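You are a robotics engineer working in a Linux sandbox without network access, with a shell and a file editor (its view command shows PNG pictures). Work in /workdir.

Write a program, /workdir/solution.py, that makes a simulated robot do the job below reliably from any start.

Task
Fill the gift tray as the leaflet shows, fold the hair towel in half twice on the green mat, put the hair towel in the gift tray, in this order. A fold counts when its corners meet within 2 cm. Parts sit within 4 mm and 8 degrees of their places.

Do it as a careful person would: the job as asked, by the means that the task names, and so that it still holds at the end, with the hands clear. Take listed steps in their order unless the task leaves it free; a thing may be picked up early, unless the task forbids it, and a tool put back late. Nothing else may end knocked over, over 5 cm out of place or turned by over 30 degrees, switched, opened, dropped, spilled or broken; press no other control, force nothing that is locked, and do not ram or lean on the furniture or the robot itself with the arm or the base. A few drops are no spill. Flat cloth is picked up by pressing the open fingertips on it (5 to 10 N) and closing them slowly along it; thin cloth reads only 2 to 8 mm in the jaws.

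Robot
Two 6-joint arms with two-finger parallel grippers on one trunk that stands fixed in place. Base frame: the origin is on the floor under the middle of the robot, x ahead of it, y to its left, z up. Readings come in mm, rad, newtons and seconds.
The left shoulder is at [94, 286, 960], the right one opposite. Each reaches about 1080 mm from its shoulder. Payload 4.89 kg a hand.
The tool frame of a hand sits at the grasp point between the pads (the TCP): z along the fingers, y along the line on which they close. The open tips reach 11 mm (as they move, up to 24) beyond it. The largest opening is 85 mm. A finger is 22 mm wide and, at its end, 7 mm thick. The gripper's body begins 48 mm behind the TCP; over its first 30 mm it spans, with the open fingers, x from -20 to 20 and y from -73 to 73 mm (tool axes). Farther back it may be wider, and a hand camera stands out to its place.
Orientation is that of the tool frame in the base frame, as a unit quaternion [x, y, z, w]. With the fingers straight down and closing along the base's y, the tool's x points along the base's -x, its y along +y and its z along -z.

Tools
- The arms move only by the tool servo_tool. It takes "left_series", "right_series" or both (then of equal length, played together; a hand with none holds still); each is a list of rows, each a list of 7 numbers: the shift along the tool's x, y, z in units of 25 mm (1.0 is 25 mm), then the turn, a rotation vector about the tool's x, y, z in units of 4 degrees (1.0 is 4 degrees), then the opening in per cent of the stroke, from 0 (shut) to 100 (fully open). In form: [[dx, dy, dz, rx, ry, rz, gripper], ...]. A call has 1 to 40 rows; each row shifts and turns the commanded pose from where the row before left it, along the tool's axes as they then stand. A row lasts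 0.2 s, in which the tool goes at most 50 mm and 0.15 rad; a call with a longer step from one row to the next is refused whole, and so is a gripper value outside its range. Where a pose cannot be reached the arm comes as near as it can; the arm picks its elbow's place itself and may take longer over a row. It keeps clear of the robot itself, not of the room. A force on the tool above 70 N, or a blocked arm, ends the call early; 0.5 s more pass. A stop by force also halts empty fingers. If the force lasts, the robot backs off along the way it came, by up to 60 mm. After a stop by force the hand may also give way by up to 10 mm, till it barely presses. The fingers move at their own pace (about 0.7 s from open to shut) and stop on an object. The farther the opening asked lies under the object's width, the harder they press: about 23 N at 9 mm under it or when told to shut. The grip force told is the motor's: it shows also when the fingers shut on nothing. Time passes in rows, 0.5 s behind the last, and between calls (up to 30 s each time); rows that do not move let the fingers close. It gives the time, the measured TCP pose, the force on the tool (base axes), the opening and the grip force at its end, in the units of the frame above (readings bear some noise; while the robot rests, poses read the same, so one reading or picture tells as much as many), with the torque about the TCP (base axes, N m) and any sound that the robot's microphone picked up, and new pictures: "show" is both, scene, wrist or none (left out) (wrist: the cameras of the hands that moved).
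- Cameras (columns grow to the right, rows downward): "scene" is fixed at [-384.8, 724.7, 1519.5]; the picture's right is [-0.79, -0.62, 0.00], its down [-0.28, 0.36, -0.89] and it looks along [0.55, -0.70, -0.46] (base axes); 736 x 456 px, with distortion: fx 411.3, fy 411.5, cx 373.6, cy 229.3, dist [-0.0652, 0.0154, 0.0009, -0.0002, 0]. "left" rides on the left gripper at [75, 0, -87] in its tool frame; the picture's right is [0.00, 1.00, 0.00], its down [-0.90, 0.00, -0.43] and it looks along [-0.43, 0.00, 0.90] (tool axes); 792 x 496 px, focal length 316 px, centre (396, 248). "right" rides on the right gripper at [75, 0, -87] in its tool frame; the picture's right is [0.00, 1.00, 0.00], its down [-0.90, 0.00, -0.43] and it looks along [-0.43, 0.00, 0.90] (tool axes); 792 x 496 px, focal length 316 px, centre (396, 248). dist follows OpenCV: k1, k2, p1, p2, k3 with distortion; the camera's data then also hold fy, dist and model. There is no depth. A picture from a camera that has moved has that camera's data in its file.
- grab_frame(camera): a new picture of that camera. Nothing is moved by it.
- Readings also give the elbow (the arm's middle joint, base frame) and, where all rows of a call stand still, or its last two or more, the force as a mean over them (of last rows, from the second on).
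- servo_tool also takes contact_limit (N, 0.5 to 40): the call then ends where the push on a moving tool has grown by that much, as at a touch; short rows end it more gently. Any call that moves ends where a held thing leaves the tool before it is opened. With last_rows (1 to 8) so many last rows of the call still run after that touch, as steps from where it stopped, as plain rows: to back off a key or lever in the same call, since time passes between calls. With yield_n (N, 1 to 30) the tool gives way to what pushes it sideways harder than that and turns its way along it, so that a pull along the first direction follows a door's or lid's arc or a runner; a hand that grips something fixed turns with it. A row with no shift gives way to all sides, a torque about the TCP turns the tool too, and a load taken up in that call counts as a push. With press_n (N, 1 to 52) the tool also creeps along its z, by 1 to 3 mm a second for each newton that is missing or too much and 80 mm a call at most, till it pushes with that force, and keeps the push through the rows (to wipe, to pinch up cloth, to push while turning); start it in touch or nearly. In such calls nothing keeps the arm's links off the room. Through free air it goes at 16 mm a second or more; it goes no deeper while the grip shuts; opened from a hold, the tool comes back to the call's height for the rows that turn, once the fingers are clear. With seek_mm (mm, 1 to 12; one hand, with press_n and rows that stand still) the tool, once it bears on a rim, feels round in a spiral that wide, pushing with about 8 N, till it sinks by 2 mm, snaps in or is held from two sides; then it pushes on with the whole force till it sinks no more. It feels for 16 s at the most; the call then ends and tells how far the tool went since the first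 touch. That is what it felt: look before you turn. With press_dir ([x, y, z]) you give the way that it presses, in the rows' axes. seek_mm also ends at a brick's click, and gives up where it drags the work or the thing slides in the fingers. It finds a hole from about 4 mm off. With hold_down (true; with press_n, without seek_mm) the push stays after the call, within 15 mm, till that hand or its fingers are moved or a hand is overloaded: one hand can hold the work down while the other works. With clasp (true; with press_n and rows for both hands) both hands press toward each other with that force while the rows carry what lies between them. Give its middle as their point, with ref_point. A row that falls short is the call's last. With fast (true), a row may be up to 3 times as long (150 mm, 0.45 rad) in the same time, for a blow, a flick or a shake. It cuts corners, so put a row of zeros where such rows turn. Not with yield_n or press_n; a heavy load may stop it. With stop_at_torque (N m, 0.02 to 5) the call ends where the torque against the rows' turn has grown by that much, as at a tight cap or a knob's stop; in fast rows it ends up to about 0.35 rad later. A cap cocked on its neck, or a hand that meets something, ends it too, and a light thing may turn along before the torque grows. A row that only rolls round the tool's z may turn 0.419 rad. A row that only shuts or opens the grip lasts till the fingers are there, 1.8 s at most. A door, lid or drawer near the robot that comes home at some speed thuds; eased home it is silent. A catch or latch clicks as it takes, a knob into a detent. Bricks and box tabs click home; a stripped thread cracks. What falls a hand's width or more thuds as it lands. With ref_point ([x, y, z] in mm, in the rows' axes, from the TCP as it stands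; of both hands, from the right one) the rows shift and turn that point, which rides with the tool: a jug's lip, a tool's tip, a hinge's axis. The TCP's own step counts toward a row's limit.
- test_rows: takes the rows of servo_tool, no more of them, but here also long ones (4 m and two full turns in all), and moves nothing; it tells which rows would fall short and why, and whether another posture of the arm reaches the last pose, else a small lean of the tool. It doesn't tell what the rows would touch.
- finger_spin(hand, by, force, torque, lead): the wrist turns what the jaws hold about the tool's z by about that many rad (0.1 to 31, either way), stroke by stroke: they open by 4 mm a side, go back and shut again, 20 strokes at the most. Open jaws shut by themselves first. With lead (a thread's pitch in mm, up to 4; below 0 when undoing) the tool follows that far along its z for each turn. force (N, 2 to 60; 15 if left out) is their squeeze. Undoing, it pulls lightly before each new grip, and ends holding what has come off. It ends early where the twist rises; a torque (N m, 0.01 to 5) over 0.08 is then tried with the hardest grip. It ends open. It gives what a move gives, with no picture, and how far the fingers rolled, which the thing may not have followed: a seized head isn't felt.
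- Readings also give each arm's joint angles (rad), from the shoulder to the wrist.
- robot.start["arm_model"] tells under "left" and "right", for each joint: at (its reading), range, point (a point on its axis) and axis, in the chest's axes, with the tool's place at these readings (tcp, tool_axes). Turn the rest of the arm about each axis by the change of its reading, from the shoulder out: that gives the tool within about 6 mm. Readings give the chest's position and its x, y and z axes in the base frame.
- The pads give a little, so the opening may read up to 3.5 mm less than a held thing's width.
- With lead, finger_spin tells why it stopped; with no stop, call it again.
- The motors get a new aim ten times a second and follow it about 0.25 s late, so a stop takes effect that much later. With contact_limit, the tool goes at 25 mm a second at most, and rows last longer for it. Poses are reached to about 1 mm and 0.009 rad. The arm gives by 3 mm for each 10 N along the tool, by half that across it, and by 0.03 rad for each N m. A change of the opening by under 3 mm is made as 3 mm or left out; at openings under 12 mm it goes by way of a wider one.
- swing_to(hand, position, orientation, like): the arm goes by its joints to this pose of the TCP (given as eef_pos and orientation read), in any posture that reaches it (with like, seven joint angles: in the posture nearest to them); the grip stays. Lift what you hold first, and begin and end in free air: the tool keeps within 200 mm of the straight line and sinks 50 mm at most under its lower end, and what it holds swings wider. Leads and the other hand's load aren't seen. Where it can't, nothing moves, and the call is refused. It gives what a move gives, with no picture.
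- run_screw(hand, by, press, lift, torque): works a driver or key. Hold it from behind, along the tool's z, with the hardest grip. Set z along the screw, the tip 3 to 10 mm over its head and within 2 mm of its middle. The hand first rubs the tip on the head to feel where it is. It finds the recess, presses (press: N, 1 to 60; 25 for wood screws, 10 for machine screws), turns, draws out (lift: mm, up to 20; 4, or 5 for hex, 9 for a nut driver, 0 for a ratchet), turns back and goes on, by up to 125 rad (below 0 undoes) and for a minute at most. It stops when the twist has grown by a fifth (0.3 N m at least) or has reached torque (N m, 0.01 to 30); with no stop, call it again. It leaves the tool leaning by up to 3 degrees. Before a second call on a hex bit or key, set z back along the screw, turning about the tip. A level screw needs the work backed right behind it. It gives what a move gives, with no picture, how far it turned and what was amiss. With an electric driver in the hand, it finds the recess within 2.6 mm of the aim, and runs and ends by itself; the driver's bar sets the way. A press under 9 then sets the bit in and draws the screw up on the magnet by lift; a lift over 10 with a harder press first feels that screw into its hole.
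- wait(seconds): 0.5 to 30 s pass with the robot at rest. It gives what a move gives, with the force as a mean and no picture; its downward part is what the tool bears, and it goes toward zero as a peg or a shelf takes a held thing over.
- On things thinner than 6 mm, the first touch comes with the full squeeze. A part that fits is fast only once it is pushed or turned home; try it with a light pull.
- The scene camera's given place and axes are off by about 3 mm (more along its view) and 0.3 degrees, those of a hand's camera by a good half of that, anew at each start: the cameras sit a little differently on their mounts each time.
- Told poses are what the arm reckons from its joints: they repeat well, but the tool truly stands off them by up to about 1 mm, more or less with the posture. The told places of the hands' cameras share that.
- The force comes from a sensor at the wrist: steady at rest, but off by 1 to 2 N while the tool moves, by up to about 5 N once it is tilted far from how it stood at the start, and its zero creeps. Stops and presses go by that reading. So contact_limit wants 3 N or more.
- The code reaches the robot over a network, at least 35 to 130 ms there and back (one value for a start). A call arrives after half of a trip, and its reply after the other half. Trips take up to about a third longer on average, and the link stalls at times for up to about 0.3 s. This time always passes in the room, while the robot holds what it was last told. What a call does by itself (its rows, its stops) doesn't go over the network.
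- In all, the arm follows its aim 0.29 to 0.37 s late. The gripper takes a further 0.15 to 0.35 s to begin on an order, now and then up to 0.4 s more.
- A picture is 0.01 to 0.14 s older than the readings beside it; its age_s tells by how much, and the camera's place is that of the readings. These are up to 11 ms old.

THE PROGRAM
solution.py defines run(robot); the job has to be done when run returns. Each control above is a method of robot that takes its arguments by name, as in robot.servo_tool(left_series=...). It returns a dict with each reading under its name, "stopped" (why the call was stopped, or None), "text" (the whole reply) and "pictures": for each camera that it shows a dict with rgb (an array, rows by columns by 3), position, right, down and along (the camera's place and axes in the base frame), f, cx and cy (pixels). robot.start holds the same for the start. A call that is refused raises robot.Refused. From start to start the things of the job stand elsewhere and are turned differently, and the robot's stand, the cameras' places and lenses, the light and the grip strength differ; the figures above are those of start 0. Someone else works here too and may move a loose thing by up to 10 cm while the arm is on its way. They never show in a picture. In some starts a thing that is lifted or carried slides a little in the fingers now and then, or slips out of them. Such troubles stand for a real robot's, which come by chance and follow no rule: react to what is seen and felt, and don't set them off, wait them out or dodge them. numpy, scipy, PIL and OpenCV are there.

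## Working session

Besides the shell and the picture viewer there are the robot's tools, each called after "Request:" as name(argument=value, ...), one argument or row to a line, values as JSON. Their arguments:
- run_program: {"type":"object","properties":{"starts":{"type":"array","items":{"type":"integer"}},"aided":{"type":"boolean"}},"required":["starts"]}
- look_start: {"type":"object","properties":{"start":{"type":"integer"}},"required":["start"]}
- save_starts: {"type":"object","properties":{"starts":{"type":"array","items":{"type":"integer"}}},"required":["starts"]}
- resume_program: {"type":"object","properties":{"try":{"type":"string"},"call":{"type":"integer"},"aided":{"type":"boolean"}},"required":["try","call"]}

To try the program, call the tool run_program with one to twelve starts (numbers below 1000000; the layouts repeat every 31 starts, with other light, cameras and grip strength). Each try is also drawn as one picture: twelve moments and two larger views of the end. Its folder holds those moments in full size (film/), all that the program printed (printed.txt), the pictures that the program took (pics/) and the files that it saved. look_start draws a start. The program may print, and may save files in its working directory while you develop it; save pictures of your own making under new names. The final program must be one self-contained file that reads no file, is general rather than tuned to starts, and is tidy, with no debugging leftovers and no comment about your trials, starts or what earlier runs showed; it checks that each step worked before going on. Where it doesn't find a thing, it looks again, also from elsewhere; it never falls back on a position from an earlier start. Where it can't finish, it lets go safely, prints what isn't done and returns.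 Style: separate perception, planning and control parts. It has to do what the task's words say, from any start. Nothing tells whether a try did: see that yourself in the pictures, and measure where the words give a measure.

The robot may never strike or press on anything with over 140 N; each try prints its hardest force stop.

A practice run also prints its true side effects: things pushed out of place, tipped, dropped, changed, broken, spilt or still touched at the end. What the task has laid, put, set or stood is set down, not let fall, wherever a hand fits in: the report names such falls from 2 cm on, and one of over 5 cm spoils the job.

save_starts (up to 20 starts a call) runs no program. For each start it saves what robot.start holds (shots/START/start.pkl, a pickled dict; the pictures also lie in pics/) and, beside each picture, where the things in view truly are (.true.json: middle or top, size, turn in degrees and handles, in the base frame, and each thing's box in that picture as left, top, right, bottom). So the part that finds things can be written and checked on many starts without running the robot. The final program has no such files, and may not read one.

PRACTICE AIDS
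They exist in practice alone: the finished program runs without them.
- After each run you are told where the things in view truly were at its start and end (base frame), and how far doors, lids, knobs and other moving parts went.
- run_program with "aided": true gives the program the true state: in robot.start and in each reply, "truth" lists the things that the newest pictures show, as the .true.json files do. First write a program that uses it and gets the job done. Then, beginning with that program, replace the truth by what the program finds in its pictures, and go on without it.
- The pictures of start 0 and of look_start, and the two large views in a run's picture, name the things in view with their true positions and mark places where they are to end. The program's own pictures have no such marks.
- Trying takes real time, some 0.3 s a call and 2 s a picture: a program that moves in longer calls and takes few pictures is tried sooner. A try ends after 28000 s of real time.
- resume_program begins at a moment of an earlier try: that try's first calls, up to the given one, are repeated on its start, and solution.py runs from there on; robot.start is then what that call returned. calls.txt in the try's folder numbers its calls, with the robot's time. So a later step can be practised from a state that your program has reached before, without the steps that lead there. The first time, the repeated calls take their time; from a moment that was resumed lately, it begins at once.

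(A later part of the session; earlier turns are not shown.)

```bash
cd /workdir; cat src/a_base.py src/b_see.py
```

```text
"""Fill the gift tray, fold the hair towel twice on the mat and lay it in the tray."""

import collections
import contextlib
import itertools
from dataclasses import dataclass

import cv2
import numpy as np
from scipy import ndimage, optimize
from scipy.spatial.transform import Rotation

HANDS = ("left", "right")
SIDE = {"left": 1, "right": -1}
UP = np.array([0.0, 0.0, 1.0])
DEG = np.pi / 180

# Sizes of the things and of the gripper, in mm. On the table, u points to the back and v to the left.
TABLE = 740.0
MAT_TOP = TABLE + 2
MAT_SIZE = (336.0, 480.0)
MAT_COLOUR = np.array([76.0, 100.0, 86.5])
TABLE_EDGE, LEAFLET_FOOT, LEAFLET_HEIGHT, WALL = -193.0, 236.0, 268.0, 510.0  # along u, from the mat's middle
TRAY_SIZE = (268.0, 268.0)
TRAY_FLOOR = TABLE + 5
TRAY_RIM = TABLE + 35
WELL_RIM = TABLE + 26
POCKET_RIM = TABLE + 21.5
WELL_RADIUS = 19.9
WELL_ROW = -99.0
POCKET_SIZE = (36.0, 58.0)
DIVIDER = -65.8
BAY = 34.0
BAY_SIZE = (190.0, 258.0)
BOTTLE_RADIUS, BOTTLE_HEIGHT, SHOULDER_HEIGHT, CAP_RADIUS = 16.0, 84.0, 64.0, 11.5
SOAP_SIZE = (28.0, 50.0, 40.0)
TOWEL_WIDTH, TOWEL_LENGTH = 272.0, 415.0
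STRIPE = 16.0  # the white stripe's width; it begins at the towel's middle, on the side away from the white hem
STROKE = 85.0
FINGER_TIP = 21.0
CAMERA = np.array([75.0, 0.0, -87.0])


@dataclass(frozen=True)
class Part:
    name: str
    hue: float | None
    seat: float
    width: float = 2 * BOTTLE_RADIUS
    height: float = BOTTLE_HEIGHT
    grip: float = BOTTLE_HEIGHT - 24  # the grasp point's height above its foot
    slide: float = 27.0  # how far it can slide down in the fingers and still be held
    rim: float = WELL_RIM


# The leaflet's order, with each bottle's hue and each part's place along the tray's front row.
PARTS = (Part("shampoo", 120.0, 98.0), Part("conditioner", 285.0, 40.0),
         Part("shower gel", 208.0, -18.0), Part("soap", None, -89.7, SOAP_SIZE[0], SOAP_SIZE[2], 47.0, 15.0, POCKET_RIM))


class Setback(Exception):
    """A step did not work out and has to be tried again or given up."""


# ================================================================ geometry

def unit(v):
    v = np.asarray(v, float)
    return v / max(np.linalg.norm(v), 1e-9)


def length(v):
    return float(np.linalg.norm(v))


def heading(angle):
    return np.array([np.cos(angle), np.sin(angle)])


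def bearing(v):
    return float(np.arctan2(v[1], v[0]))


def leftward(v):
    return np.array([-v[1], v[0]])


def wrap(angle, period=2 * np.pi):
    return (angle + period / 2) % period - period / 2


def at(xy, z):
    """Points on the table, lifted to a height."""
    xy = np.asarray(xy, float)[..., :2]
    return np.concatenate([xy, np.broadcast_to(z, xy.shape[:-1])[..., None]], axis=-1)


def turn(axis, angle):
    return Rotation.from_rotvec(unit(axis) * angle).as_matrix()


def swing(direction, angle):
    """The turn that swings a downward finger's tip toward a level direction."""
    return turn(np.cross(at(direction, 0.0), UP), angle)


def tool_axes(yaw, tilt=0.0):
    """Fingers down, the camera facing `yaw`; `tilt` swings the fingertips that way too."""
    return swing(heading(yaw), tilt) @ turn(UP, yaw) @ np.diag([-1.0, 1.0, -1.0])


def other_hand(hand):
    return HANDS[1 - HANDS.index(hand)]


@dataclass
class Frame:
    """A place and a direction on the table."""
    o: np.ndarray
    yaw: float

    @property
    def u(self):
        return heading(self.yaw)

    @property
    def v(self):
        return leftward(self.u)

    def point(self, u, v):
        return self.o + np.multiply.outer(u, self.u) + np.multiply.outer(v, self.v)

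    def local(self, xy):
        return (np.asarray(xy)[..., :2] - self.o) @ np.array([self.u, self.v]).T

    def moved(self, u, v, angle=0.0):
        return Frame(self.point(u, v), self.yaw + angle)

    def facing(self, direction, period=np.pi):
        """The same rectangle, with the one of its like directions that is nearest to a given one."""
        return Frame(self.o, bearing(direction) + wrap(self.yaw - bearing(direction), period))

    def holds(self, xy, size):
        return (np.abs(self.local(xy)) < np.array(size) / 2).all(-1)

    def corners(self, size):
        return self.point(np.array([-1, 1, 1, -1]) * size[0] / 2, np.array([-1, -1, 1, 1]) * size[1] / 2)


@dataclass
class Pose:
    p: np.ndarray
    R: np.ndarray

    def shifted(self, by):
        return Pose(self.p + by, self.R)

    def raised(self, z):
        return Pose(at(self.p, z), self.R)

    def toward(self, other, share):
        spin = Rotation.from_matrix(self.R.T @ other.R).as_rotvec()
        return Pose(self.p + share * (other.p - self.p),
                    self.R @ Rotation.from_rotvec(share * spin).as_matrix())

    def angle_to(self, other):
        return float(np.arccos(np.clip((np.trace(self.R.T @ other.R) - 1) / 2, -1, 1)))


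# ============================================================== perception

class Colours:
    """Colour classes of a picture, from ratios that the light's strength does not change."""

    def __init__(self, rgb):
        r, g, b = np.moveaxis(rgb + 4.0, -1, 0)
        self.rgb, self.red, self.yellow, self.level = rgb, np.log(r / g), np.log(g / b), g

    def mat(self):
        return (self.red < -0.07) & (np.abs(self.yellow - 0.1) < 0.22) & (self.level > 25)

    def terry(self):
        return (self.yellow > 0.63) & (self.red > 0.08) & (self.red < 0.55)

    def wood(self):
        return (self.red > 0.1) & (self.red < 0.7) & (self.yellow > 0.12) & (self.yellow < 0.63)

    def pale(self):
        return (self.red > -0.13) & (self.red + self.yellow < 0.42) & (self.yellow > -0.1) & (self.level > 90)

    def cream(self):
        return self.pale() & (self.yellow > 0.1) & (self.red + self.yellow < 0.34)

    def hued(self, hue, spread=30, level=0.1):
        h, s, v = np.moveaxis(cv2.cvtColor(self.rgb / np.float32(255), cv2.COLOR_RGB2HSV), -1, 0)
        return (np.abs(wrap(h - hue, 360)) < spread) & (s > np.where(v > 0.6, 0.15, 0.25)) & (v > level)

    def own(self, part):
        """The colour that tells a part from the others."""
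        return self.pale() & (self.yellow < 0.26) if part.hue is None else self.hued(part.hue, 18, 0.25)


@dataclass
class Plan:
    """A top view of one level: rows run along the frame's u, columns along its v."""
    rgb: np.ndarray
    seen: np.ndarray
    frame: Frame
    step: float

    def place(self, row, column):
        rows, columns = self.seen.shape
        return self.frame.point((row - (rows - 1) / 2) * self.step, (column - (columns - 1) / 2) * self.step)

    def places(self):
        return self.place(*np.indices(self.seen.shape))


class View:
    """A hand camera's picture; `error` is how far the camera's given place is off, `gains` undo its colour cast."""

    def __init__(self, picture, opening, error=0.0, gains=None):
        self.rgb = (picture["rgb"] * (1.0 if gains is None else gains)).astype(np.float32)
        self.eye = np.array(picture["position"]) - error
        self.axes = np.array([picture[k] for k in ("right", "down", "along")])
        self.focal, self.centre = picture["f"], np.array([picture["cx"], picture["cy"]]) - 0.5
        side = np.array([[0.11, 0.075], [0.16, 0.28], [0.38, 0.31], [1.1, 0.8], [1.1, 2.0]])
        side += np.array([[0.37, 0.05], [0.48, 0.06], [0.66, 0.1], [0.5, 0.0], [0.5, 0.0]]) * opening / STROKE
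        gripper = self.centre + self.focal * np.vstack([side, side[::-1] * [-1, 1]])
        self.clear = cv2.fillPoly(np.ones(self.rgb.shape[:2], np.float32), [gripper.astype(np.int32)], 0)

    def project(self, points):
        ray = (points - self.eye) @ self.axes.T
        return self.centre + self.focal * ray[..., :2] / np.maximum(ray[..., 2:], 1e-3)

    def sample(self, image, points):
        """The image's values at a grid of points in the room."""
        return cv2.remap(image, self.project(points).astype(np.float32), None, cv2.INTER_LINEAR)

    def plan(self, frame, size, z, step):
        plan = Plan(None, np.zeros((int(size[0] / step), int(size[1] / step)), bool), frame, step)
        points = at(plan.places(), z)
        blur = max(0.6, 0.4 * step * self.focal / (self.eye[2] - z))
        plan.rgb = self.sample(cv2.GaussianBlur(self.rgb, (0, 0), blur), points)
        plan.seen = self.sample(self.clear, points) > 0.99
        return plan


def disc(radius, step, inner=-1.0):
    """An averaging kernel in the shape of a disc or ring."""
    reach = int(20 / step)
    r = np.hypot(*np.mgrid[-reach:reach + 1, -reach:reach + 1]) * step
    kernel = np.clip((radius - r) / step + 0.5, 0, 1) * np.clip((r - inner) / step + 0.5, 0, 1)
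    return (kernel / kernel.sum()).astype(np.float32)


def best_rectangle(plan, votes, size, yaws, border, allowed=True):
    """The rectangle that has the most votes inside and the fewest around it, and its share of them."""
    reach = int((np.hypot(*size) / 2 + 1.5 * border) / plan.step)
    offsets = np.moveaxis(np.mgrid[-reach:reach + 1, -reach:reach + 1], 0, -1) * plan.step
    best = (-np.inf, None)
    for yaw in yaws:
        outside = (np.abs(Frame(np.zeros(2), yaw).local(offsets)) - np.array(size) / 2).max(-1)
        kernel = (np.clip(-outside / plan.step * 2, -1, 1) * (outside < border)).astype(np.float32)
        score = np.where(allowed, cv2.filter2D(votes.astype(np.float32), -1, kernel,
                                               borderType=cv2.BORDER_CONSTANT), -np.inf)
        peak = np.unravel_index(score.argmax(), score.shape)
        if score[peak] > best[0]:
            best = (score[peak], Frame(plan.place(*peak), plan.frame.yaw + yaw))
    return best[1], best[0] * plan.step ** 2 / np.prod(size)


def find_mat_and_tray(views):
    """Rough frames of the mat and the tray, both facing the back of the table, or None."""
    room = Frame(np.array([720.0, 50.0]), 0.0), (1150, 1600)
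    plans = [view.plan(*room, MAT_TOP, 5.0) for view in views]
    tones = [Colours(plan.rgb) for plan in plans]
    votes = sum(p.seen * (c.mat() * 1.0 - c.wood()) for p, c in zip(plans, tones))
    mat, share = best_rectangle(plans[0], np.sign(votes), MAT_SIZE, np.arange(0, 180, 1.5) * DEG, 30)
    if share < 0.45:
        return None
    votes, marks = 0, 0
    for view, plan, tone in zip(views, plans, tones):
        green = plan.seen & tone.mat() & mat.holds(plan.places(), MAT_SIZE)
        if green.sum() > 200:
            higher = view.plan(*room, TRAY_RIM - 8, 5.0)
            colours = Colours(higher.rgb)
            dark = colours.level < 1.1 * np.median(tone.level[green])
            votes += higher.seen * (colours.wood() * (dark * 2.0 - 1) - colours.mat())
            marks += higher.seen & (colours.hued(PARTS[1].hue) | colours.hued(PARTS[2].hue))
    places = plans[0].places()
    beside = np.linalg.norm(places - mat.o, axis=-1) < 600
    tray, share = best_rectangle(plans[0], np.sign(votes), TRAY_SIZE, np.arange(0, 90, 1.5) * DEG, 20, beside)
    marks = (marks > 0) & (np.linalg.norm(places - tray.o, axis=-1) < 300)
    if share < 0.45 or marks.sum() < 10:
        return None
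    mat = mat.facing(tray.o - np.median(places[marks], axis=0))
    return mat, tray.facing(mat.u, np.pi / 2)


def white_balance(view, mat):
    """The gains that give the mat its own colour in a view, or None where too little of it is seen."""
    plan = view.plan(mat, np.array(MAT_SIZE) - 20, MAT_TOP, 4.0)
    green = plan.seen & Colours(plan.rgb).mat()
    return MAT_COLOUR / np.median(plan.rgb[green], axis=0) if green.sum() > 300 else None


def rim_model():
    """Points on the tops of the tray's inner walls, with the directions across these walls."""
    ring = heading(np.arange(0, 360, 10) * DEG).T
    points = [at([WELL_ROW, part.seat] + WELL_RADIUS * ring, WELL_RIM) for part in PARTS[:3]]
    across = [ring] * 3
    for axis, side in itertools.product(np.eye(2), (-1, 1)):
        along = np.outer(np.linspace(-0.42, 0.42, 12), axis[::-1] * POCKET_SIZE)
        points.append(at([WELL_ROW, PARTS[3].seat] + side * axis * POCKET_SIZE / 2 + along, POCKET_RIM))
        across.append(np.tile(axis, (12, 1)))
    points.append(at([[DIVIDER, v] for v in np.linspace(-120, 120, 48)], TRAY_RIM))
    across.append(np.tile([1.0, 0.0], (48, 1)))
    return np.vstack(points), at(np.vstack(across), 0.0)


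def match(view, image, guess, probes, reach, angle, hidden=False):
    """Shift and turn a pattern to where the image is brightest on its first probes against the others."""
    level, clear = np.log(cv2.GaussianBlur(image, (0, 0), 0.7) + 4), view.clear * np.logical_not(hidden)

    def contrast(moves):
        frames = [guess.moved(*move) for move in moves]
        on, *off = (np.array([at(f.point(p[:, 0], p[:, 1]), p[:, 2]) for f in frames]) for p in probes)
        step = view.sample(level, on) - np.mean([view.sample(level, p) for p in off], axis=0)
        seen = view.sample(clear, on) > 0.99
        return (0.4 * np.tanh(step / 0.4) * seen).sum(1) / np.maximum(seen.sum(1), 0.4 * seen.shape[1])

    move, spans = np.zeros(3), np.array([reach, reach, angle])
    for counts in ((int(1.5 * reach) | 1,) * 2 + (9,), (7, 7, 7), (7, 7, 7)):
        axes = [np.unique(np.linspace(-span, span, count)) for span, count in zip(spans, counts)]
        moves = move + np.array(list(itertools.product(*axes)))
        scores = contrast(moves)
        move, spans = moves[scores.argmax()], spans * 2 / (np.array(counts) - 1)
    return guess.moved(*move), float(scores.max())


def fit_tray(view, guess, reach=6.0):
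    """The tray's frame from the light tops of its inner walls, or None where they are not near the guess."""
    points, across = rim_model()
    parts = ndimage.binary_dilation(ndimage.binary_opening(Colours(view.rgb).pale(), iterations=3), iterations=4)
    tray, score = match(view, view.rgb[..., 0], guess, (points, points - 2.8 * across, points + 2.8 * across),
                        reach, 0.4 * reach * DEG, parts)
    return tray if score > 0.12 else None


def find_bottle(view, hue, around, size, foot):
    """Where a bottle of this hue stands: a white cap over a coloured shoulder."""
    step = 1.0
    caps = view.plan(around, size, foot + BOTTLE_HEIGHT, step)
    white = np.log(caps.rgb.min(-1) + 4)
    standing_out = cv2.filter2D(white, -1, disc(CAP_RADIUS - 1, step) - disc(CAP_RADIUS + 4, step, CAP_RADIUS + 1))
    capped = cv2.filter2D(Colours(caps.rgb).pale() * np.float32(caps.seen), -1, disc(CAP_RADIUS - 2, step))
    colour = Colours(view.plan(around, size, foot + SHOULDER_HEIGHT, step).rgb).hued(hue)
    ringed = cv2.filter2D(np.float32(colour), -1, disc(BOTTLE_RADIUS - 0.5, step, CAP_RADIUS + 1.5))
    score = np.clip(standing_out, 0, None) * ringed * (capped > 0.8)
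    peak = np.unravel_index(score.argmax(), score.shape)
    if score[peak] < 0.08:
        return None
    ring = heading(np.arange(0, 360, 10) * DEG).T
    probes = [at((CAP_RADIUS + side) * ring, foot + BOTTLE_HEIGHT) for side in (-1.5, 1.5)]
    return match(view, view.rgb.min(-1), Frame(caps.place(*peak), 0.0), probes, 2.5, 0.0)[0]


def find_soap(view, around, size, foot):
    """The frame of the standing soap's pale top, u across it."""
    top = foot + SOAP_SIZE[2]
    plan = view.plan(around, size, top, 1.5)
    colours = Colours(plan.rgb)
    cream = colours.cream() & (colours.level > 0.5 * np.percentile(colours.level[plan.seen], 99.5))
    soap, share = best_rectangle(plan, plan.seen * (cream * 2.0 - 1), SOAP_SIZE[:2], np.arange(0, 180, 6) * DEG, 6)
    if share < 1.0:
        return None
    probes = [[], []]
    for axis, side, share in itertools.product(np.eye(2), (-1, 1), np.linspace(-0.4, 0.4, 10)):
        edge = (side * axis / 2 + share * axis[::-1]) * SOAP_SIZE[:2]
        probes[0].append(edge - 1.5 * side * axis)
        probes[1].append(edge + 1.5 * side * axis)
    paleness = view.rgb[..., 2] ** 2 / (view.rgb[..., 0] + 4)
    return match(view, paleness, soap, [at(p, top) for p in probes], 3.5, 6 * DEG)[0]


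def find_part(view, part, around, size, foot=TABLE):
    if part.hue is None:
        return find_soap(view, around, size, foot)
    return find_bottle(view, part.hue, around, size, foot)


def patches(view, part, around):
    """The places on the table that show enough of a part's colour, the likeliest first."""
    plan = view.plan(around, (520, 900), TABLE + 25, 2.0)
    labels, count = ndimage.label(ndimage.binary_opening(Colours(plan.rgb).own(part) & plan.seen, np.ones((6, 6))))
    found = [plan.places()[labels == k + 1] for k in range(count)]
    return sorted((patch.mean(0) for patch in found if 450 < len(patch) * plan.step ** 2 < 4500),
                  key=lambda xy: length(xy - around.o))


def fallen_bottle(views, part, near):
    """The pose of a bottle's middle, z toward its cap, from its outline in several views, and how well that fits."""
    ring = heading(np.arange(0, 360, 30) * DEG).T
    foot, label, shoulder = (at(BOTTLE_RADIUS * ring, z - BOTTLE_HEIGHT / 2) for z in (0, 30, SHOULDER_HEIGHT))
    shapes = np.vstack([foot, shoulder, at(CAP_RADIUS * ring, BOTTLE_HEIGHT / 2)]), np.vstack([foot, label])
    windows = []
    for view in views:
        colours, middle = Colours(view.rgb), view.project(at(near, TABLE + 25)).round()
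        masks = ndimage.binary_closing(colours.own(part) | colours.pale(), np.ones((7, 7))), colours.own(part)
        windows += [(view, shape, middle - 110, cv2.getRectSubPix(np.float32(2.0 * mask - 1) * view.clear, (221, 221), middle))
                    for shape, mask in zip(shapes, masks)]

    def posed(x):
        return Pose(x[:3], Rotation.from_euler("ZY", x[3:]).as_matrix())

    def votes(pose):
        outlines = [cv2.convexHull(np.int32(16 * (view.project(pose.p + shape @ pose.R.T) - origin)))
                    for view, shape, origin, _ in windows]
        return np.concatenate([window[cv2.fillConvexPoly(np.zeros(window.shape, np.uint8), outline, 1, shift=4) > 0]
                               for (*_, window), outline in zip(windows, outlines)])

    for reach in (40, 10):
        bounds = [*np.add.outer(near, (-reach, reach)), (TABLE + 12, TABLE + 66), (-4, 4), (0, np.pi)]
        pose = posed(optimize.differential_evolution(lambda x: -votes(posed(x)).sum(), bounds, strategy="rand1bin",
                                                     popsize=10, maxiter=70, tol=0.005, seed=0, polish=False).x)
        near = pose.p[:2]
    return pose, votes(pose).mean()


def fallen_soap(views, part, near):
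    """The pose of the soap's middle, z toward its red stripe, from the face that is uppermost, and how well that fits."""
    fits = []
    for order, foot in itertools.product(([0, 1, 2], [1, 2, 0], [0, 2, 1]), (TABLE + 2, WELL_RIM - 8, WELL_RIM + 4)):
        size = np.take(SOAP_SIZE, order)
        plans = [view.plan(Frame(near, 0.0), (120, 120), foot + size[2], 1.5) for view in views]
        votes = np.mean([plan.seen * (2.0 * ndimage.binary_closing(Colours(plan.rgb).own(part), np.ones((5, 5))) - 1)
                         for plan in plans], axis=0)
        face, share = best_rectangle(plans[0], votes, size[:2], np.arange(0, 180, 5) * DEG, 6)
        on_face = face.holds(plans[0].places(), size[:2] + 2)
        stripe = np.sum([np.maximum(Colours(plan.rgb).red - 0.3, 0)[on_face] for plan in plans], axis=0)
        axes = turn(UP, face.yaw + np.pi * (stripe @ face.local(plans[0].places()[on_face])[:, 1] < 0))[:, np.argsort(order)]
        axes[:, 0] *= np.sign(np.linalg.det(axes))
        fits.append((Pose(at(face.o, foot + size[2] / 2), axes), share * np.prod(size[:2] / (size[:2] + 12))))
    return max(fits, key=lambda fit: fit[1])


def find_fallen(views, part, near, foot):
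    """The pose of a part's middle however it stands or lies, z toward its top; or None."""
    tops = [find_bottle(view, part.hue, Frame(near, 0.0), (90, 90), foot) for view in views if part.hue is not None]
    if tops and all(tops) and np.ptp([top.o for top in tops], axis=0).max() < 6:
        return Pose(at(np.mean([top.o for top in tops], axis=0), foot + part.height / 2), np.eye(3))
    pose, fit = (fallen_soap if part.hue is None else fallen_bottle)(views, part, near) if views else (None, 0.0)
    note(f' fallen {fit:.2f}', end='')
    return pose if fit > 0.0 else None
```

```bash
cd /workdir; cat src/c_cloth.py src/d_plan.py
```

```text
def view_shift(first, second, around, size):
    """How far the table appears shifted in one view against another from the same place, or None."""
    step, reach = 0.5, 24

    def detail(view):
        level = np.log(view.plan(around, (size, size), MAT_TOP, step).rgb.mean(-1) + 4)
        return level - cv2.GaussianBlur(level, (0, 0), 4 / step)

    likeness = cv2.matchTemplate(detail(first), detail(second)[reach:-reach, reach:-reach], cv2.TM_CCOEFF_NORMED)
    rows, columns = np.array(np.unravel_index(likeness.argmax(), likeness.shape)) - reach
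    return around.point(rows * step, columns * step) - around.o if likeness.max() > 0.4 else None


@dataclass
class Corner:
    """A pointed place of an outline, with the directions of its two edges."""
    tip: np.ndarray
    edges: np.ndarray
    angle: float

    @property
    def outward(self):
        return -unit(self.edges.sum(0))


@dataclass
class Sheet:
    """Cloth that lies as a rectangle; its corners are near right, far right, far left and near left."""
    corners: np.ndarray
    rounded: float = 0.0  # how far the outline stays from the corner that it fills least
    hem_left: bool = False

    @property
    def frame(self):
        a, b, c, d = self.corners
        return Frame(self.corners.mean(0), bearing(c + d - a - b) - np.pi / 2)

    @property
    def sides(self):
        """The widths at the right and left end, then the lengths of the near and far edge."""
        return np.linalg.norm(self.corners[[0, 3, 0, 1]] - self.corners[[1, 2, 3, 2]], axis=1)

    def corner(self, k):
        edges = [unit(self.corners[(k + step) % 4] - self.corners[k]) for step in (1, -1)]
        return Corner(self.corners[k], np.array(edges), np.pi / 2)

    def measures(self, size, slack):
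        return bool((np.abs(self.sides - np.repeat(size, 2)) < np.repeat(slack, 2)).all())


class Cloth:
    """The towel's outline at a height, as all the given views agree on it."""

    STEP = 1.5

    def __init__(self, views, mat, tray):
        plans = [view.plan(mat.moved(0, 100), (800, 1100), MAT_TOP + 4, self.STEP) for view in views]
        places = plans[0].places()
        back = mat.local(places)[..., 0]
        on_mat, on_tray = mat.holds(places, np.array(MAT_SIZE) - 24), tray.holds(places, np.add(TRAY_SIZE, 10))
        free = (back > TABLE_EDGE + 3) & (back < LEAFLET_FOOT) & ~(on_tray & (tray.local(places)[..., 0] < DIVIDER))
        seen = np.any([plan.seen for plan in plans], axis=0)
        mask = seen & np.all([self.towel_mask(plan, on_mat, on_tray, free) | ~plan.seen for plan in plans], axis=0)
        self.on_tray = (mask & on_tray).sum() * self.STEP ** 2 > 2500
        self.white = places[mask & np.any([self.white_mask(plan) for plan in plans], axis=0)]
        contours, _ = cv2.findContours(np.uint8(mask), cv2.RETR_EXTERNAL, cv2.CHAIN_APPROX_NONE)
        contour = max(contours, key=cv2.contourArea, default=np.zeros((1, 1, 2), np.int32))
        columns, rows = contour[:, 0].T
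        self.share = cv2.contourArea(contour) * self.STEP ** 2 / (TOWEL_WIDTH * TOWEL_LENGTH)  # of the open towel's area
        self.found = self.share > 0.1
        self.outline = plans[0].place(rows, columns)
        self.hidden = ndimage.binary_dilation(~seen, iterations=3)[rows, columns]
        self.centre = (self.outline.min(0) + self.outline.max(0)) / 2

    @staticmethod
    def white_mask(plan):
        colours = Colours(plan.rgb)
        bright = np.percentile(np.append(plan.rgb[plan.seen & colours.terry(), 0], 255), 60)
        return plan.seen & colours.pale() & (plan.rgb[..., 2] > 0.58 * bright)

    @classmethod
    def towel_mask(cls, plan, on_mat, on_tray, free):
        """Yellow terry together with the white hem and stripe, which are looked for where nothing else is white."""
        colours = Colours(plan.rgb)
        terry = colours.terry() | (on_mat & colours.wood() & (colours.yellow > 0.35))
        terry &= ~on_tray | (colours.yellow - colours.red > 0.45)
        terry = ndimage.binary_opening(terry & plan.seen, iterations=2)
        near = ndimage.distance_transform_edt(~terry) * cls.STEP < 14
        white = cls.white_mask(plan)
        broad = ndimage.binary_dilation(ndimage.binary_opening(white & ~on_mat, np.ones((15, 15))), iterations=3)
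        white &= near & free & ~broad
        return ndimage.binary_opening(ndimage.binary_closing(terry | white, np.ones((5, 5))), np.ones((3, 3)))

    def tips(self):
        """The places where the outline comes to a point."""
        way = np.r_[0, np.cumsum(np.linalg.norm(np.diff(self.outline, axis=0), axis=1))]
        stations = np.arange(0, way[-1], 1.0)
        points = np.stack([np.interp(stations, way, values) for values in (*self.outline.T, self.hidden)], 1)
        line, hidden = ndimage.gaussian_filter1d(points[:, :2], 2, axis=0, mode="wrap"), points[:, 2]
        ahead, behind = (np.roll(line, shift, axis=0) - line for shift in (-36, 36))
        sense = np.sign(cv2.contourArea(np.float32(line), True))
        angles = sense * (np.arctan2(*behind.T[::-1]) - np.arctan2(*ahead.T[::-1])) % (2 * np.pi)
        pointed = (angles == ndimage.minimum_filter1d(angles, 51, mode="wrap")) & (angles < 140 * DEG)
        return [Corner(line[k], np.array([unit(ahead[k]), unit(behind[k])]), angles[k])
                for k in np.flatnonzero(pointed & (hidden == 0))]

    def inner_spots(self):
        """Places on the cloth: just inside its corners, the sharpest first, and then anywhere, the deepest first."""
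        outline = np.float32(self.outline)
        grid = self.centre + np.array(list(itertools.product(range(-240, 241, 30), repeat=2)))
        depths = np.array([cv2.pointPolygonTest(outline, xy, True) for xy in grid.tolist()])
        tips = sorted(self.tips(), key=lambda corner: corner.angle)
        return ([corner.tip - inset * corner.outward for inset in (36, 56) for corner in tips]
                + [grid[k] for k in np.argsort(-depths)[:12] if depths[k] > 15])

    def stripe_between(self, a, b):
        """How much of the white stripe shows where it would meet a long edge from a to b, from 0 to 1."""
        shares = [0.0]
        for shift, slant, side in itertools.product(range(-30, 31, 6), (-10, 0, 10), (-90, 90)):
            line = Frame((a + b) / 2 + shift * unit(b - a), bearing(b - a) + (side + slant) * DEG)
            along, across = line.local(self.white).T
            shares.append(len(np.unique(along[(np.abs(across) < 2.5) & (along > 10) & (along < 100)] // 5)) / 18)
        return max(shares)

    def sheet(self, away):
        """The rectangle that the cloth fills, its far edge toward a direction; None if it fills none."""
        centre, size, angle = cv2.minAreaRect(np.float32(self.outline))
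        frame = Frame(np.array(centre, float), (angle + 90 * (size[0] > size[1])) * DEG).facing(away)
        half, corners = np.sort(size) / 2, []
        for signs in np.array([[-1, -1], [1, -1], [1, 1], [-1, 1]]):
            inset = half - frame.local(self.outline[~self.hidden]) * signs
            lines = []
            for across, along in (inset.T, inset.T[::-1]):
                edge = (across < np.minimum(along, 35)) & (along > 18) & (along < 115)
                if edge.sum() < 25:
                    return None
                lines.append(np.polyfit(along[edge], across[edge], 1))
            (slope_u, inset_u), (slope_v, inset_v) = lines
            meeting = np.linalg.solve([[1, -slope_u], [-slope_v, 1]], [inset_u, inset_v])
            corners.append(frame.point(*(signs * (half - meeting))))
        corners = np.array(corners)
        rounded = max(np.linalg.norm(self.outline - corner, axis=1).min() for corner in corners)
        astray = max(abs(cv2.pointPolygonTest(np.float32(corners), point, True))
                     for point in self.outline[~self.hidden][::4].tolist())
        self.dbg = round(rounded), round(astray)
        along = frame.local(self.white)[:, 1]
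        hem_left = np.sign(along[np.abs(along) > half[1] - 20]).sum() > np.sign(along[np.abs(along) < 30]).sum()
        self.dbg += int(np.sign(along[np.abs(along) > half[1] - 20]).sum()), int(np.sign(along[np.abs(along) < 30]).sum())
        return Sheet(corners, rounded, hem_left) if rounded < 25 and astray < 24 else None


def stripe_showing(view, spine):
    """How many mm of the white stripe have come up over the second fold, along a frame's u; None if that is out of view."""
    plan = view.plan(spine, (64, 90), MAT_TOP + 18, 0.4)
    colours = Colours(plan.rgb)
    terry = plan.seen & colours.terry()
    in_view = terry.any(1) & ((plan.seen & ~terry).sum(1) * plan.step > 4)
    if in_view.sum() * plan.step < 12:
        note(' wNone', end='')
        return None
    whiteness = np.clip((plan.rgb[..., 2] / np.median(plan.rgb[terry, 0]) - 0.7) / 0.15, 0, 1)
    beside = (ndimage.distance_transform_edt(~terry) * plan.step < 10) & (colours.red > -0.1) & plan.seen
    note(f' w{np.percentile((whiteness * beside)[in_view].sum(1), 80) * plan.step:.1f}/{in_view.sum() * plan.step:.0f}', end='')
    return float(np.percentile((whiteness * beside)[in_view].sum(1), 80) * plan.step)


def corner_spread(view, corner, z):
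    """How far apart the layers end at a corner, from the dark lines along their edges."""
    step, gaps = 0.5, []
    for along, inward in (corner.edges, corner.edges[::-1]):
        patch = Frame(corner.tip + 45 * along + 42 * inward, bearing(inward) - np.pi / 2)
        plans = [view.plan(patch.moved(0, 0, slant * DEG), (50, 110), z, step) for slant in range(-12, 13, 2)]
        strength = 0.0
        for plan in plans:
            level = ndimage.gaussian_filter(np.log(plan.rgb[..., 0] + 4), (4, 0.6))
            lines = ndimage.grey_closing(level, (1, 13)) - level
            strength = np.maximum(strength, np.percentile(lines * plan.seen, 35, axis=0))
        colours = Colours(plans[len(plans) // 2].rgb)
        red = colours.rgb[..., 0]
        cloth = (colours.terry() | colours.pale()) & (red > 0.6 * np.median(red[:, 100:]))
        outer = np.argmax(ndimage.binary_opening(cloth.mean(0) > 0.5, np.ones(6)))
        edges = np.flatnonzero((strength == ndimage.maximum_filter1d(strength, 13)) & (strength > 0.06))
        gaps.append((edges.max(initial=outer) - outer) * step)
    note(f' e{gaps[0]:.0f},{gaps[1]:.0f}', end='')
    return length(gaps)


# ================================================================ planning

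ROW_TIME = 0.2
ROW_TURN = 0.14
SAFE = TABLE + 140


class Arm:
    """Closed-form kinematics of one arm in its elbow-up posture."""

    def __init__(self, model, chest):
        pts = np.array(model["point"], float) + chest
        axis = np.array(model["axis"], float)
        self.base = pts[0]
        self.limits = np.array(model["range"], float)[[0, 1, 3, 4, 5, 6]]
        self.mirror = -axis[0][2]
        side = axis[1]

        def in_plane(a, b):
            return length((b - a) - ((b - a) @ side) * side)

        self.upper = in_plane(pts[1], pts[3])
        self.fore = in_plane(pts[3], pts[4])
        self.shoulder_offset = (pts[1] - pts[0]) @ side
        self.wrist_offset = (pts[5] - pts[0]) @ side
        self.wrist = (pts[6] - pts[5]) @ axis[5] * self.mirror
        self.hand = (np.array(model["tcp"]) + chest - pts[5]) @ np.array(model["tool_axes"])[2]

    def solve(self, pose):
        """Joint angles and link points for a pose, or None where it is out of reach."""
        z = pose.R[:, 2]
        centre = pose.p - self.hand * z
        radius = length((centre - self.base)[:2])
        if radius < 1.5 * abs(self.wrist_offset):
            return None
        azimuth = bearing(centre - self.base) - np.arcsin(self.wrist_offset / radius)
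        ahead = at(heading(azimuth), 0.0)
        side = np.cross(UP, ahead)
        if abs(z @ side) > 0.95:
            return None
        neck = unit(np.cross(z, side))
        wrist = centre - self.wrist * neck - self.wrist_offset * side
        r, h = (wrist - self.base) @ ahead, wrist[2] - self.base[2]
        bend = (r * r + h * h - self.upper ** 2 - self.fore ** 2) / (2 * self.upper * self.fore)
        if abs(bend) > 1:
            return None
        bend = np.arccos(bend)
        lift = np.arctan2(r, h) - np.arctan2(self.fore * np.sin(bend), self.upper + self.fore * np.cos(bend))
        pitch = np.arctan2(neck[2], neck @ ahead)
        roll = np.arctan2(pose.R[:, 1] @ neck, -pose.R[:, 0] @ neck)
        joints = np.array([-self.mirror * azimuth, lift, bend, lift + bend + pitch,
                           np.arccos(-self.mirror * z @ side), -self.mirror * roll])
        elbow = self.base + self.upper * (np.sin(lift) * ahead + np.cos(lift) * UP)
        return joints, dict(side=side, elbow=elbow, wrist=wrist, neck=neck, centre=centre)


class Room:
    """Tells which poses the arms reach clear of each other and of the leaflets and wall behind the mat."""

    RADII = np.array([42, 42, 42, 42, 42, 38, 25, 25, 12.0])
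    GAP = 8.0
    SPARE = 4.0  # mm more that plans keep, so that small errors in carrying them out do no harm

    def __init__(self, start):
        self.arms = {h: Arm(start["arm_model"][h], np.array(start["chest position"])) for h in HANDS}
        self.mat = self.tray = None
        self.filled = False

    def body(self, hand, pose, spare=0.0):
        """Points along the forearm, wrist, gripper and camera, or None where the pose cannot be taken."""
        arm = self.arms[hand]
        joints, link = arm.solve(pose) or (None, None)
        if link is None or joints[2] < 0.17 + 0.04 * spare:
            return None
        if (np.abs(joints - arm.limits.mean(1)) + 0.05 + 0.01 * spare > np.ptp(arm.limits, axis=1) / 2).any():
            return None
        inward, nape = link["side"] * np.sign(arm.wrist_offset), link["centre"] - 100 * link["neck"]
        z = pose.R[:, 2]
        tool = pose.p + np.array([[0, 0, -140], [0, 0, -70], [0, 30, -50], [0, -30, -50], [30, 0, -100],
                                  [75, 0, -95], [0, 0, -40], [0, 0, 10]]) @ pose.R.T
        ends = np.vstack([link["elbow"], link["wrist"], link["wrist"] - 35 * inward, link["wrist"] + 60 * inward,
                          link["wrist"], nape, nape - 35 * link["neck"], link["centre"],
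                          link["centre"] - 35 * z, link["centre"] + 100 * z, tool]).reshape(-1, 2, 1, 3)
        points = ends[:, 0] + np.linspace(0, 1, 10)[:, None] * (ends[:, 1] - ends[:, 0])
        knuckles = pose.p[2] - 48 * z[2] - np.abs(pose.R[2, :2]) @ [20, 63]
        if tool[5, 2] < TABLE + 50 + spare or knuckles < TABLE + 2 + spare / 2:
            return None
        return None if (self.clearance(points) < self.RADII[:, None] - 4 + spare).any() else points

    def clearance(self, points):
        """How far points are from the leaflets, the wall and the bottles in the tray."""
        if self.mat is None:
            return np.inf
        back, height = self.mat.local(points)[..., 0], points[..., 2] - TABLE
        to_leaflet = np.maximum(0.87 * (LEAFLET_FOOT - back) + 0.49 * height, height - LEAFLET_HEIGHT)
        gaps = [to_leaflet, WALL - back]
        if self.filled:
            beside = np.abs(self.tray.moved(WELL_ROW, PARTS[1].seat).local(points)) - [20, 78]
            gaps.append(np.linalg.norm(np.maximum(at(beside, height - 95), 0), axis=-1))
        return np.min(gaps, axis=0)

    def allows(self, poses, spare=0.0):
        bodies = [self.body(hand, pose, spare) for hand, pose in poses.items()]
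        if any(body is None for body in bodies):
            return False
        if len(bodies) == 1:
            return True
        apart = np.linalg.norm(bodies[0][:, None, :, None] - bodies[1][None, :, None, :], axis=-1).min((2, 3))
        return bool((apart - self.RADII[:, None] - self.RADII).min() > self.GAP + spare)

    def allows_tracks(self, tracks, resting=None, spare=0.0):
        return all(self.allows({**(resting or {}), **dict(zip(tracks, poses))}, spare) for poses in zip(*tracks.values()))

    def allows_legs(self, *legs):
        """Whether hands can go through these sets of waypoints one after the other, with any other hand at rest."""
        ways = {h: [pose for leg in legs for pose in leg[h]] for h in legs[0]}
        resting = {h: self.rest(h) for h in HANDS if h not in ways}
        return (self.allows_tracks(ways, resting, self.SPARE)
                and self.allows_tracks(make_tracks(ways, 240.0), resting, self.SPARE))

    def has_footing(self, grip):
        """Whether half-open fingers at a grip stand on the table off the tray, or within the tray's bay."""
        fingers = grip.p + np.array(list(itertools.product((-12, 12), (-37, 37), (-8, 20)))) @ grip.R.T
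        if self.tray.holds(fingers, np.add(TRAY_SIZE, 6)).any():
            return self.tray.moved(BAY, 0).holds(fingers, np.subtract(BAY_SIZE, 24)).all()
        return self.mat.local(fingers)[:, 0].min() > TABLE_EDGE - 10

    def way(self, hand, start, goal):
        """Waypoints over the table that one hand can follow, turning the long way round if need be; or None."""
        rest = self.rest(hand)
        middle = start.toward(goal, 0.5).p
        turned = [Pose(p, tool_axes(side * np.pi / 2)) for p in (middle, rest.p) for side in (1, -1)]
        for stops in ([], [rest], *([pose] for pose in turned), *([a, b] for a, b in itertools.permutations([rest, *turned[2:]], 2))):
            way = overhead_way(start, *stops, goal)
            if self.allows_tracks(make_tracks({hand: way}, 240.0)):
                return way
        return None

    def route(self, starts, goals):
        """Tracks that bring hands to their goals: at once or one after the other; or None."""
        ways = {h: self.way(h, starts[h], goal) for h, goal in goals.items()}
        if None in ways.values():
            return None
        options = [ways] + [{**ways, h: [starts[h]] * len(ways[other_hand(h)]) + ways[h]} for h in HANDS if len(ways) > 1]
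        for option in options:
            tracks = make_tracks(option, 240.0)
            if self.allows_tracks(tracks, starts):
                return tracks
        return None

    def nearest(self, xy, hands=HANDS):
        return sorted(hands, key=lambda h: length(self.arms[h].base[:2] - xy))

    def outward(self, hand, xy):
        """The direction in which an arm reaches for a place."""
        return unit(xy - self.arms[hand].base[:2])

    def rest(self, hand):
        """A pose out of the other hand's way."""
        poses = [Pose(np.array([480.0, SIDE[hand] * y, TABLE + 340]), tool_axes(0.0)) for y in (460, 380, 300, 220)]
        return next((pose for pose in poses if self.allows({hand: pose}, 3 * self.SPARE)), poses[-1])


def make_tracks(ways, speed, eased=False):
    """One pose a row through each hand's waypoints, in step; `eased` starts and stops gently."""
    legs = max(len(way) for way in ways.values()) - 1
    ways = {h: list(way) + [way[-1]] * (legs + 1 - len(way)) for h, way in ways.items()}
    rows = np.array([max(max(length(w[k + 1].p - w[k].p) / (speed * ROW_TIME), w[k].angle_to(w[k + 1]) / ROW_TURN)
                         for w in ways.values()) for k in range(legs)])
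    if eased:
        pace = np.convolve(np.ones(max(1, int(np.ceil(rows.sum())))), np.hanning(6)[1:-1])
        times = np.cumsum(pace) / pace.sum() * rows.sum()
    else:
        rows = np.ceil(rows - 1e-3)
        times = np.arange(max(1, rows.sum())) + 1
    stations = np.interp(times, np.r_[0, np.cumsum(rows + 1e-9)], np.arange(legs + 1))
    stations = [(min(int(s), legs - 1), s) for s in stations]
    return {h: [way[k].toward(way[k + 1], s - k) for k, s in stations] for h, way in ways.items()}


def overhead_way(start, *goals):
    """Up, across above everything that stands on the table, and down."""
    return [start] + [pose.raised(max(pose.p[2], SAFE)) for pose in (start, *goals)] + [goals[-1]]


def viewpoint(target, height, yaw, toward, slant, lead):
    """The pose whose camera sees a point from a height, slanting `toward` it and `lead` off the fingers' line."""
    axes = swing(toward, slant) @ tool_axes(yaw, -lead)
    return Pose(at(target - toward * height * np.tan(slant), TABLE + height) - axes @ CAMERA, axes)


def finger_room(xy, yaw, opening, obstacles):
    """How far the open fingers at a place stay from the other parts."""
    gaps = [25.0]
    for u, v in np.abs(Frame(xy, yaw).local(np.reshape(obstacles, (-1, 2)))):
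        gaps.append(np.hypot(max(u - 12, 0), max(v - opening / 2 - 22, 0)) - BOTTLE_RADIUS)
    return min(gaps)


def low_way(start, goal, bottles, gap):
    """The shortest way with one bend between two places that keeps a gap to the standing bottles, or None."""
    bottles = np.reshape(bottles, (-1, 2))
    gaps = np.minimum(gap, np.linalg.norm(bottles - start, axis=1) - 1)
    bends = (start + goal) / 2 + np.array(list(itertools.product(range(-120, 121, 20), repeat=2)))
    for bend in sorted(bends, key=lambda xy: length(xy - start) ** 2 + length(xy - goal) ** 2):
        points = np.vstack([np.linspace(start, bend, 30), np.linspace(bend, goal, 30)])
        if (np.linalg.norm(points[:, None] - bottles, axis=-1) > gaps).all():
            return [start, bend, goal]
    return None


def wall_distance(tray, points):
    """How far points are from the tray's outer walls and its divider."""
    local = tray.local(points)
    outside = (np.abs(local) - np.array(TRAY_SIZE) / 2 + 2).max(-1)
    across = np.minimum(np.abs(outside), np.maximum(np.abs(local[..., 0] - DIVIDER), outside))
    return np.hypot(across, np.maximum(points[..., 2] - TRAY_RIM, 0)) - 2


def jaw_room(tray, grip, opening):
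    """How far the open fingers at a grip, and the space between them, stay from the tray's walls."""
    points = itertools.product((-11, 0, 11), np.linspace(-1, 1, 25) * (opening / 2 + 8), (0, 18))
    return float(wall_distance(tray, grip.p + np.array(list(points)) @ grip.R.T).min())


def elbow_room(room, hand, pose, bottles):
    """How far a hand stays, but for its fingertips, from the table, the tray's walls and the standing bottles."""
    points = room.body(hand, pose)[:-1]
    poles = np.maximum(np.linalg.norm(points[:, :, None, :2] - np.reshape(bottles, (-1, 2)), axis=-1) - BOTTLE_RADIUS, 0)
    to_bottles = np.hypot(poles.min(-1, initial=np.inf), np.maximum(points[..., 2] - TRAY_FLOOR - BOTTLE_HEIGHT, 0))
    gaps = to_bottles, wall_distance(room.tray, points) + 2, points[..., 2] - TABLE
    return float((np.min(gaps, axis=0) - room.RADII[:-1, None]).min())


def plan_retrieval(room, part, lying, bottles):
    """A hand, the width it spans, its grip on a fallen part, and the pose in which it stands that in the bay; or None.

    Where the hand has no room to lean so far, it lays the part down in the bay, top toward the arm, for a second go.
    """
    top, bay, plans = lying.R[:, 2], room.tray.point(BAY, 0), []
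    spans = [(unit(at(lying.R[:2, k], 0.0)), width) for k, width in enumerate(SOAP_SIZE[:2] if part.hue is None else [None, part.width])
             if width and abs(lying.R[2, k]) < 0.5]
    levelling = turn(np.cross(UP, top), np.arcsin(top[2])) if top[2] < 0.9 else np.eye(3)
    for (across, width), hand, lean, about, stands in itertools.product(spans, HANDS, range(-60, 61, 6), (90, -90), (True, False)):
        axes = turn(across, lean * DEG) @ tool_axes(bearing(across) + about * DEG)
        grips = [Pose(lying.p + max(finger_depth(axes, 0) - 12, 0) * UP + aside * across, axes) for aside in (0, 4, -4)]
        grip = max(grips, key=lambda grip: min(jaw_room(room.tray, grip, width + 16), 2))
        righting, height = (lying.R.T, part.height / 2) if stands else (levelling, 20.0)
        final_lean = np.arccos(np.clip(-righting[2] @ axes[:, 2], -1, 1)) / DEG
        if final_lean > 64 or not room.allows({hand: grip}, room.SPARE):
            continue
        free = min(elbow_room(room, hand, grip, bottles), 3 * jaw_room(room.tray, grip, width + 16))
        for spin in range(0, 360, 30) if free > -8 else ():
            move = turn(UP, spin * DEG) @ righting
            down = Pose(at(bay, TRAY_FLOOR + height) + move @ (grip.p - lying.p), move @ axes)
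            if room.allows({hand: down}, room.SPARE) and elbow_room(room, hand, down, bottles) > 0:
                detour = 0 if stands else 24 + 10 * (move @ top)[:2] @ room.outward(hand, bay)
                plans.append(((abs(lean) + final_lean) / 20 + grip.angle_to(down) + detour - 2 * min(free, 8), hand, width, grip, down))
    for _, hand, width, grip, down in sorted(plans, key=lambda plan: plan[0]):
        if room.allows_legs({hand: [grip.raised(SAFE), grip, grip.raised(SAFE), down.raised(SAFE), down]}):
            note(f' [{hand[0]} lean {np.degrees(np.arccos(-grip.R[2, 2])):.0f}>{np.degrees(np.arccos(-down.R[2, 2])):.0f} free {elbow_room(room, hand, grip, bottles):.0f}]', end='')
            return hand, width, grip, down
    return None
```

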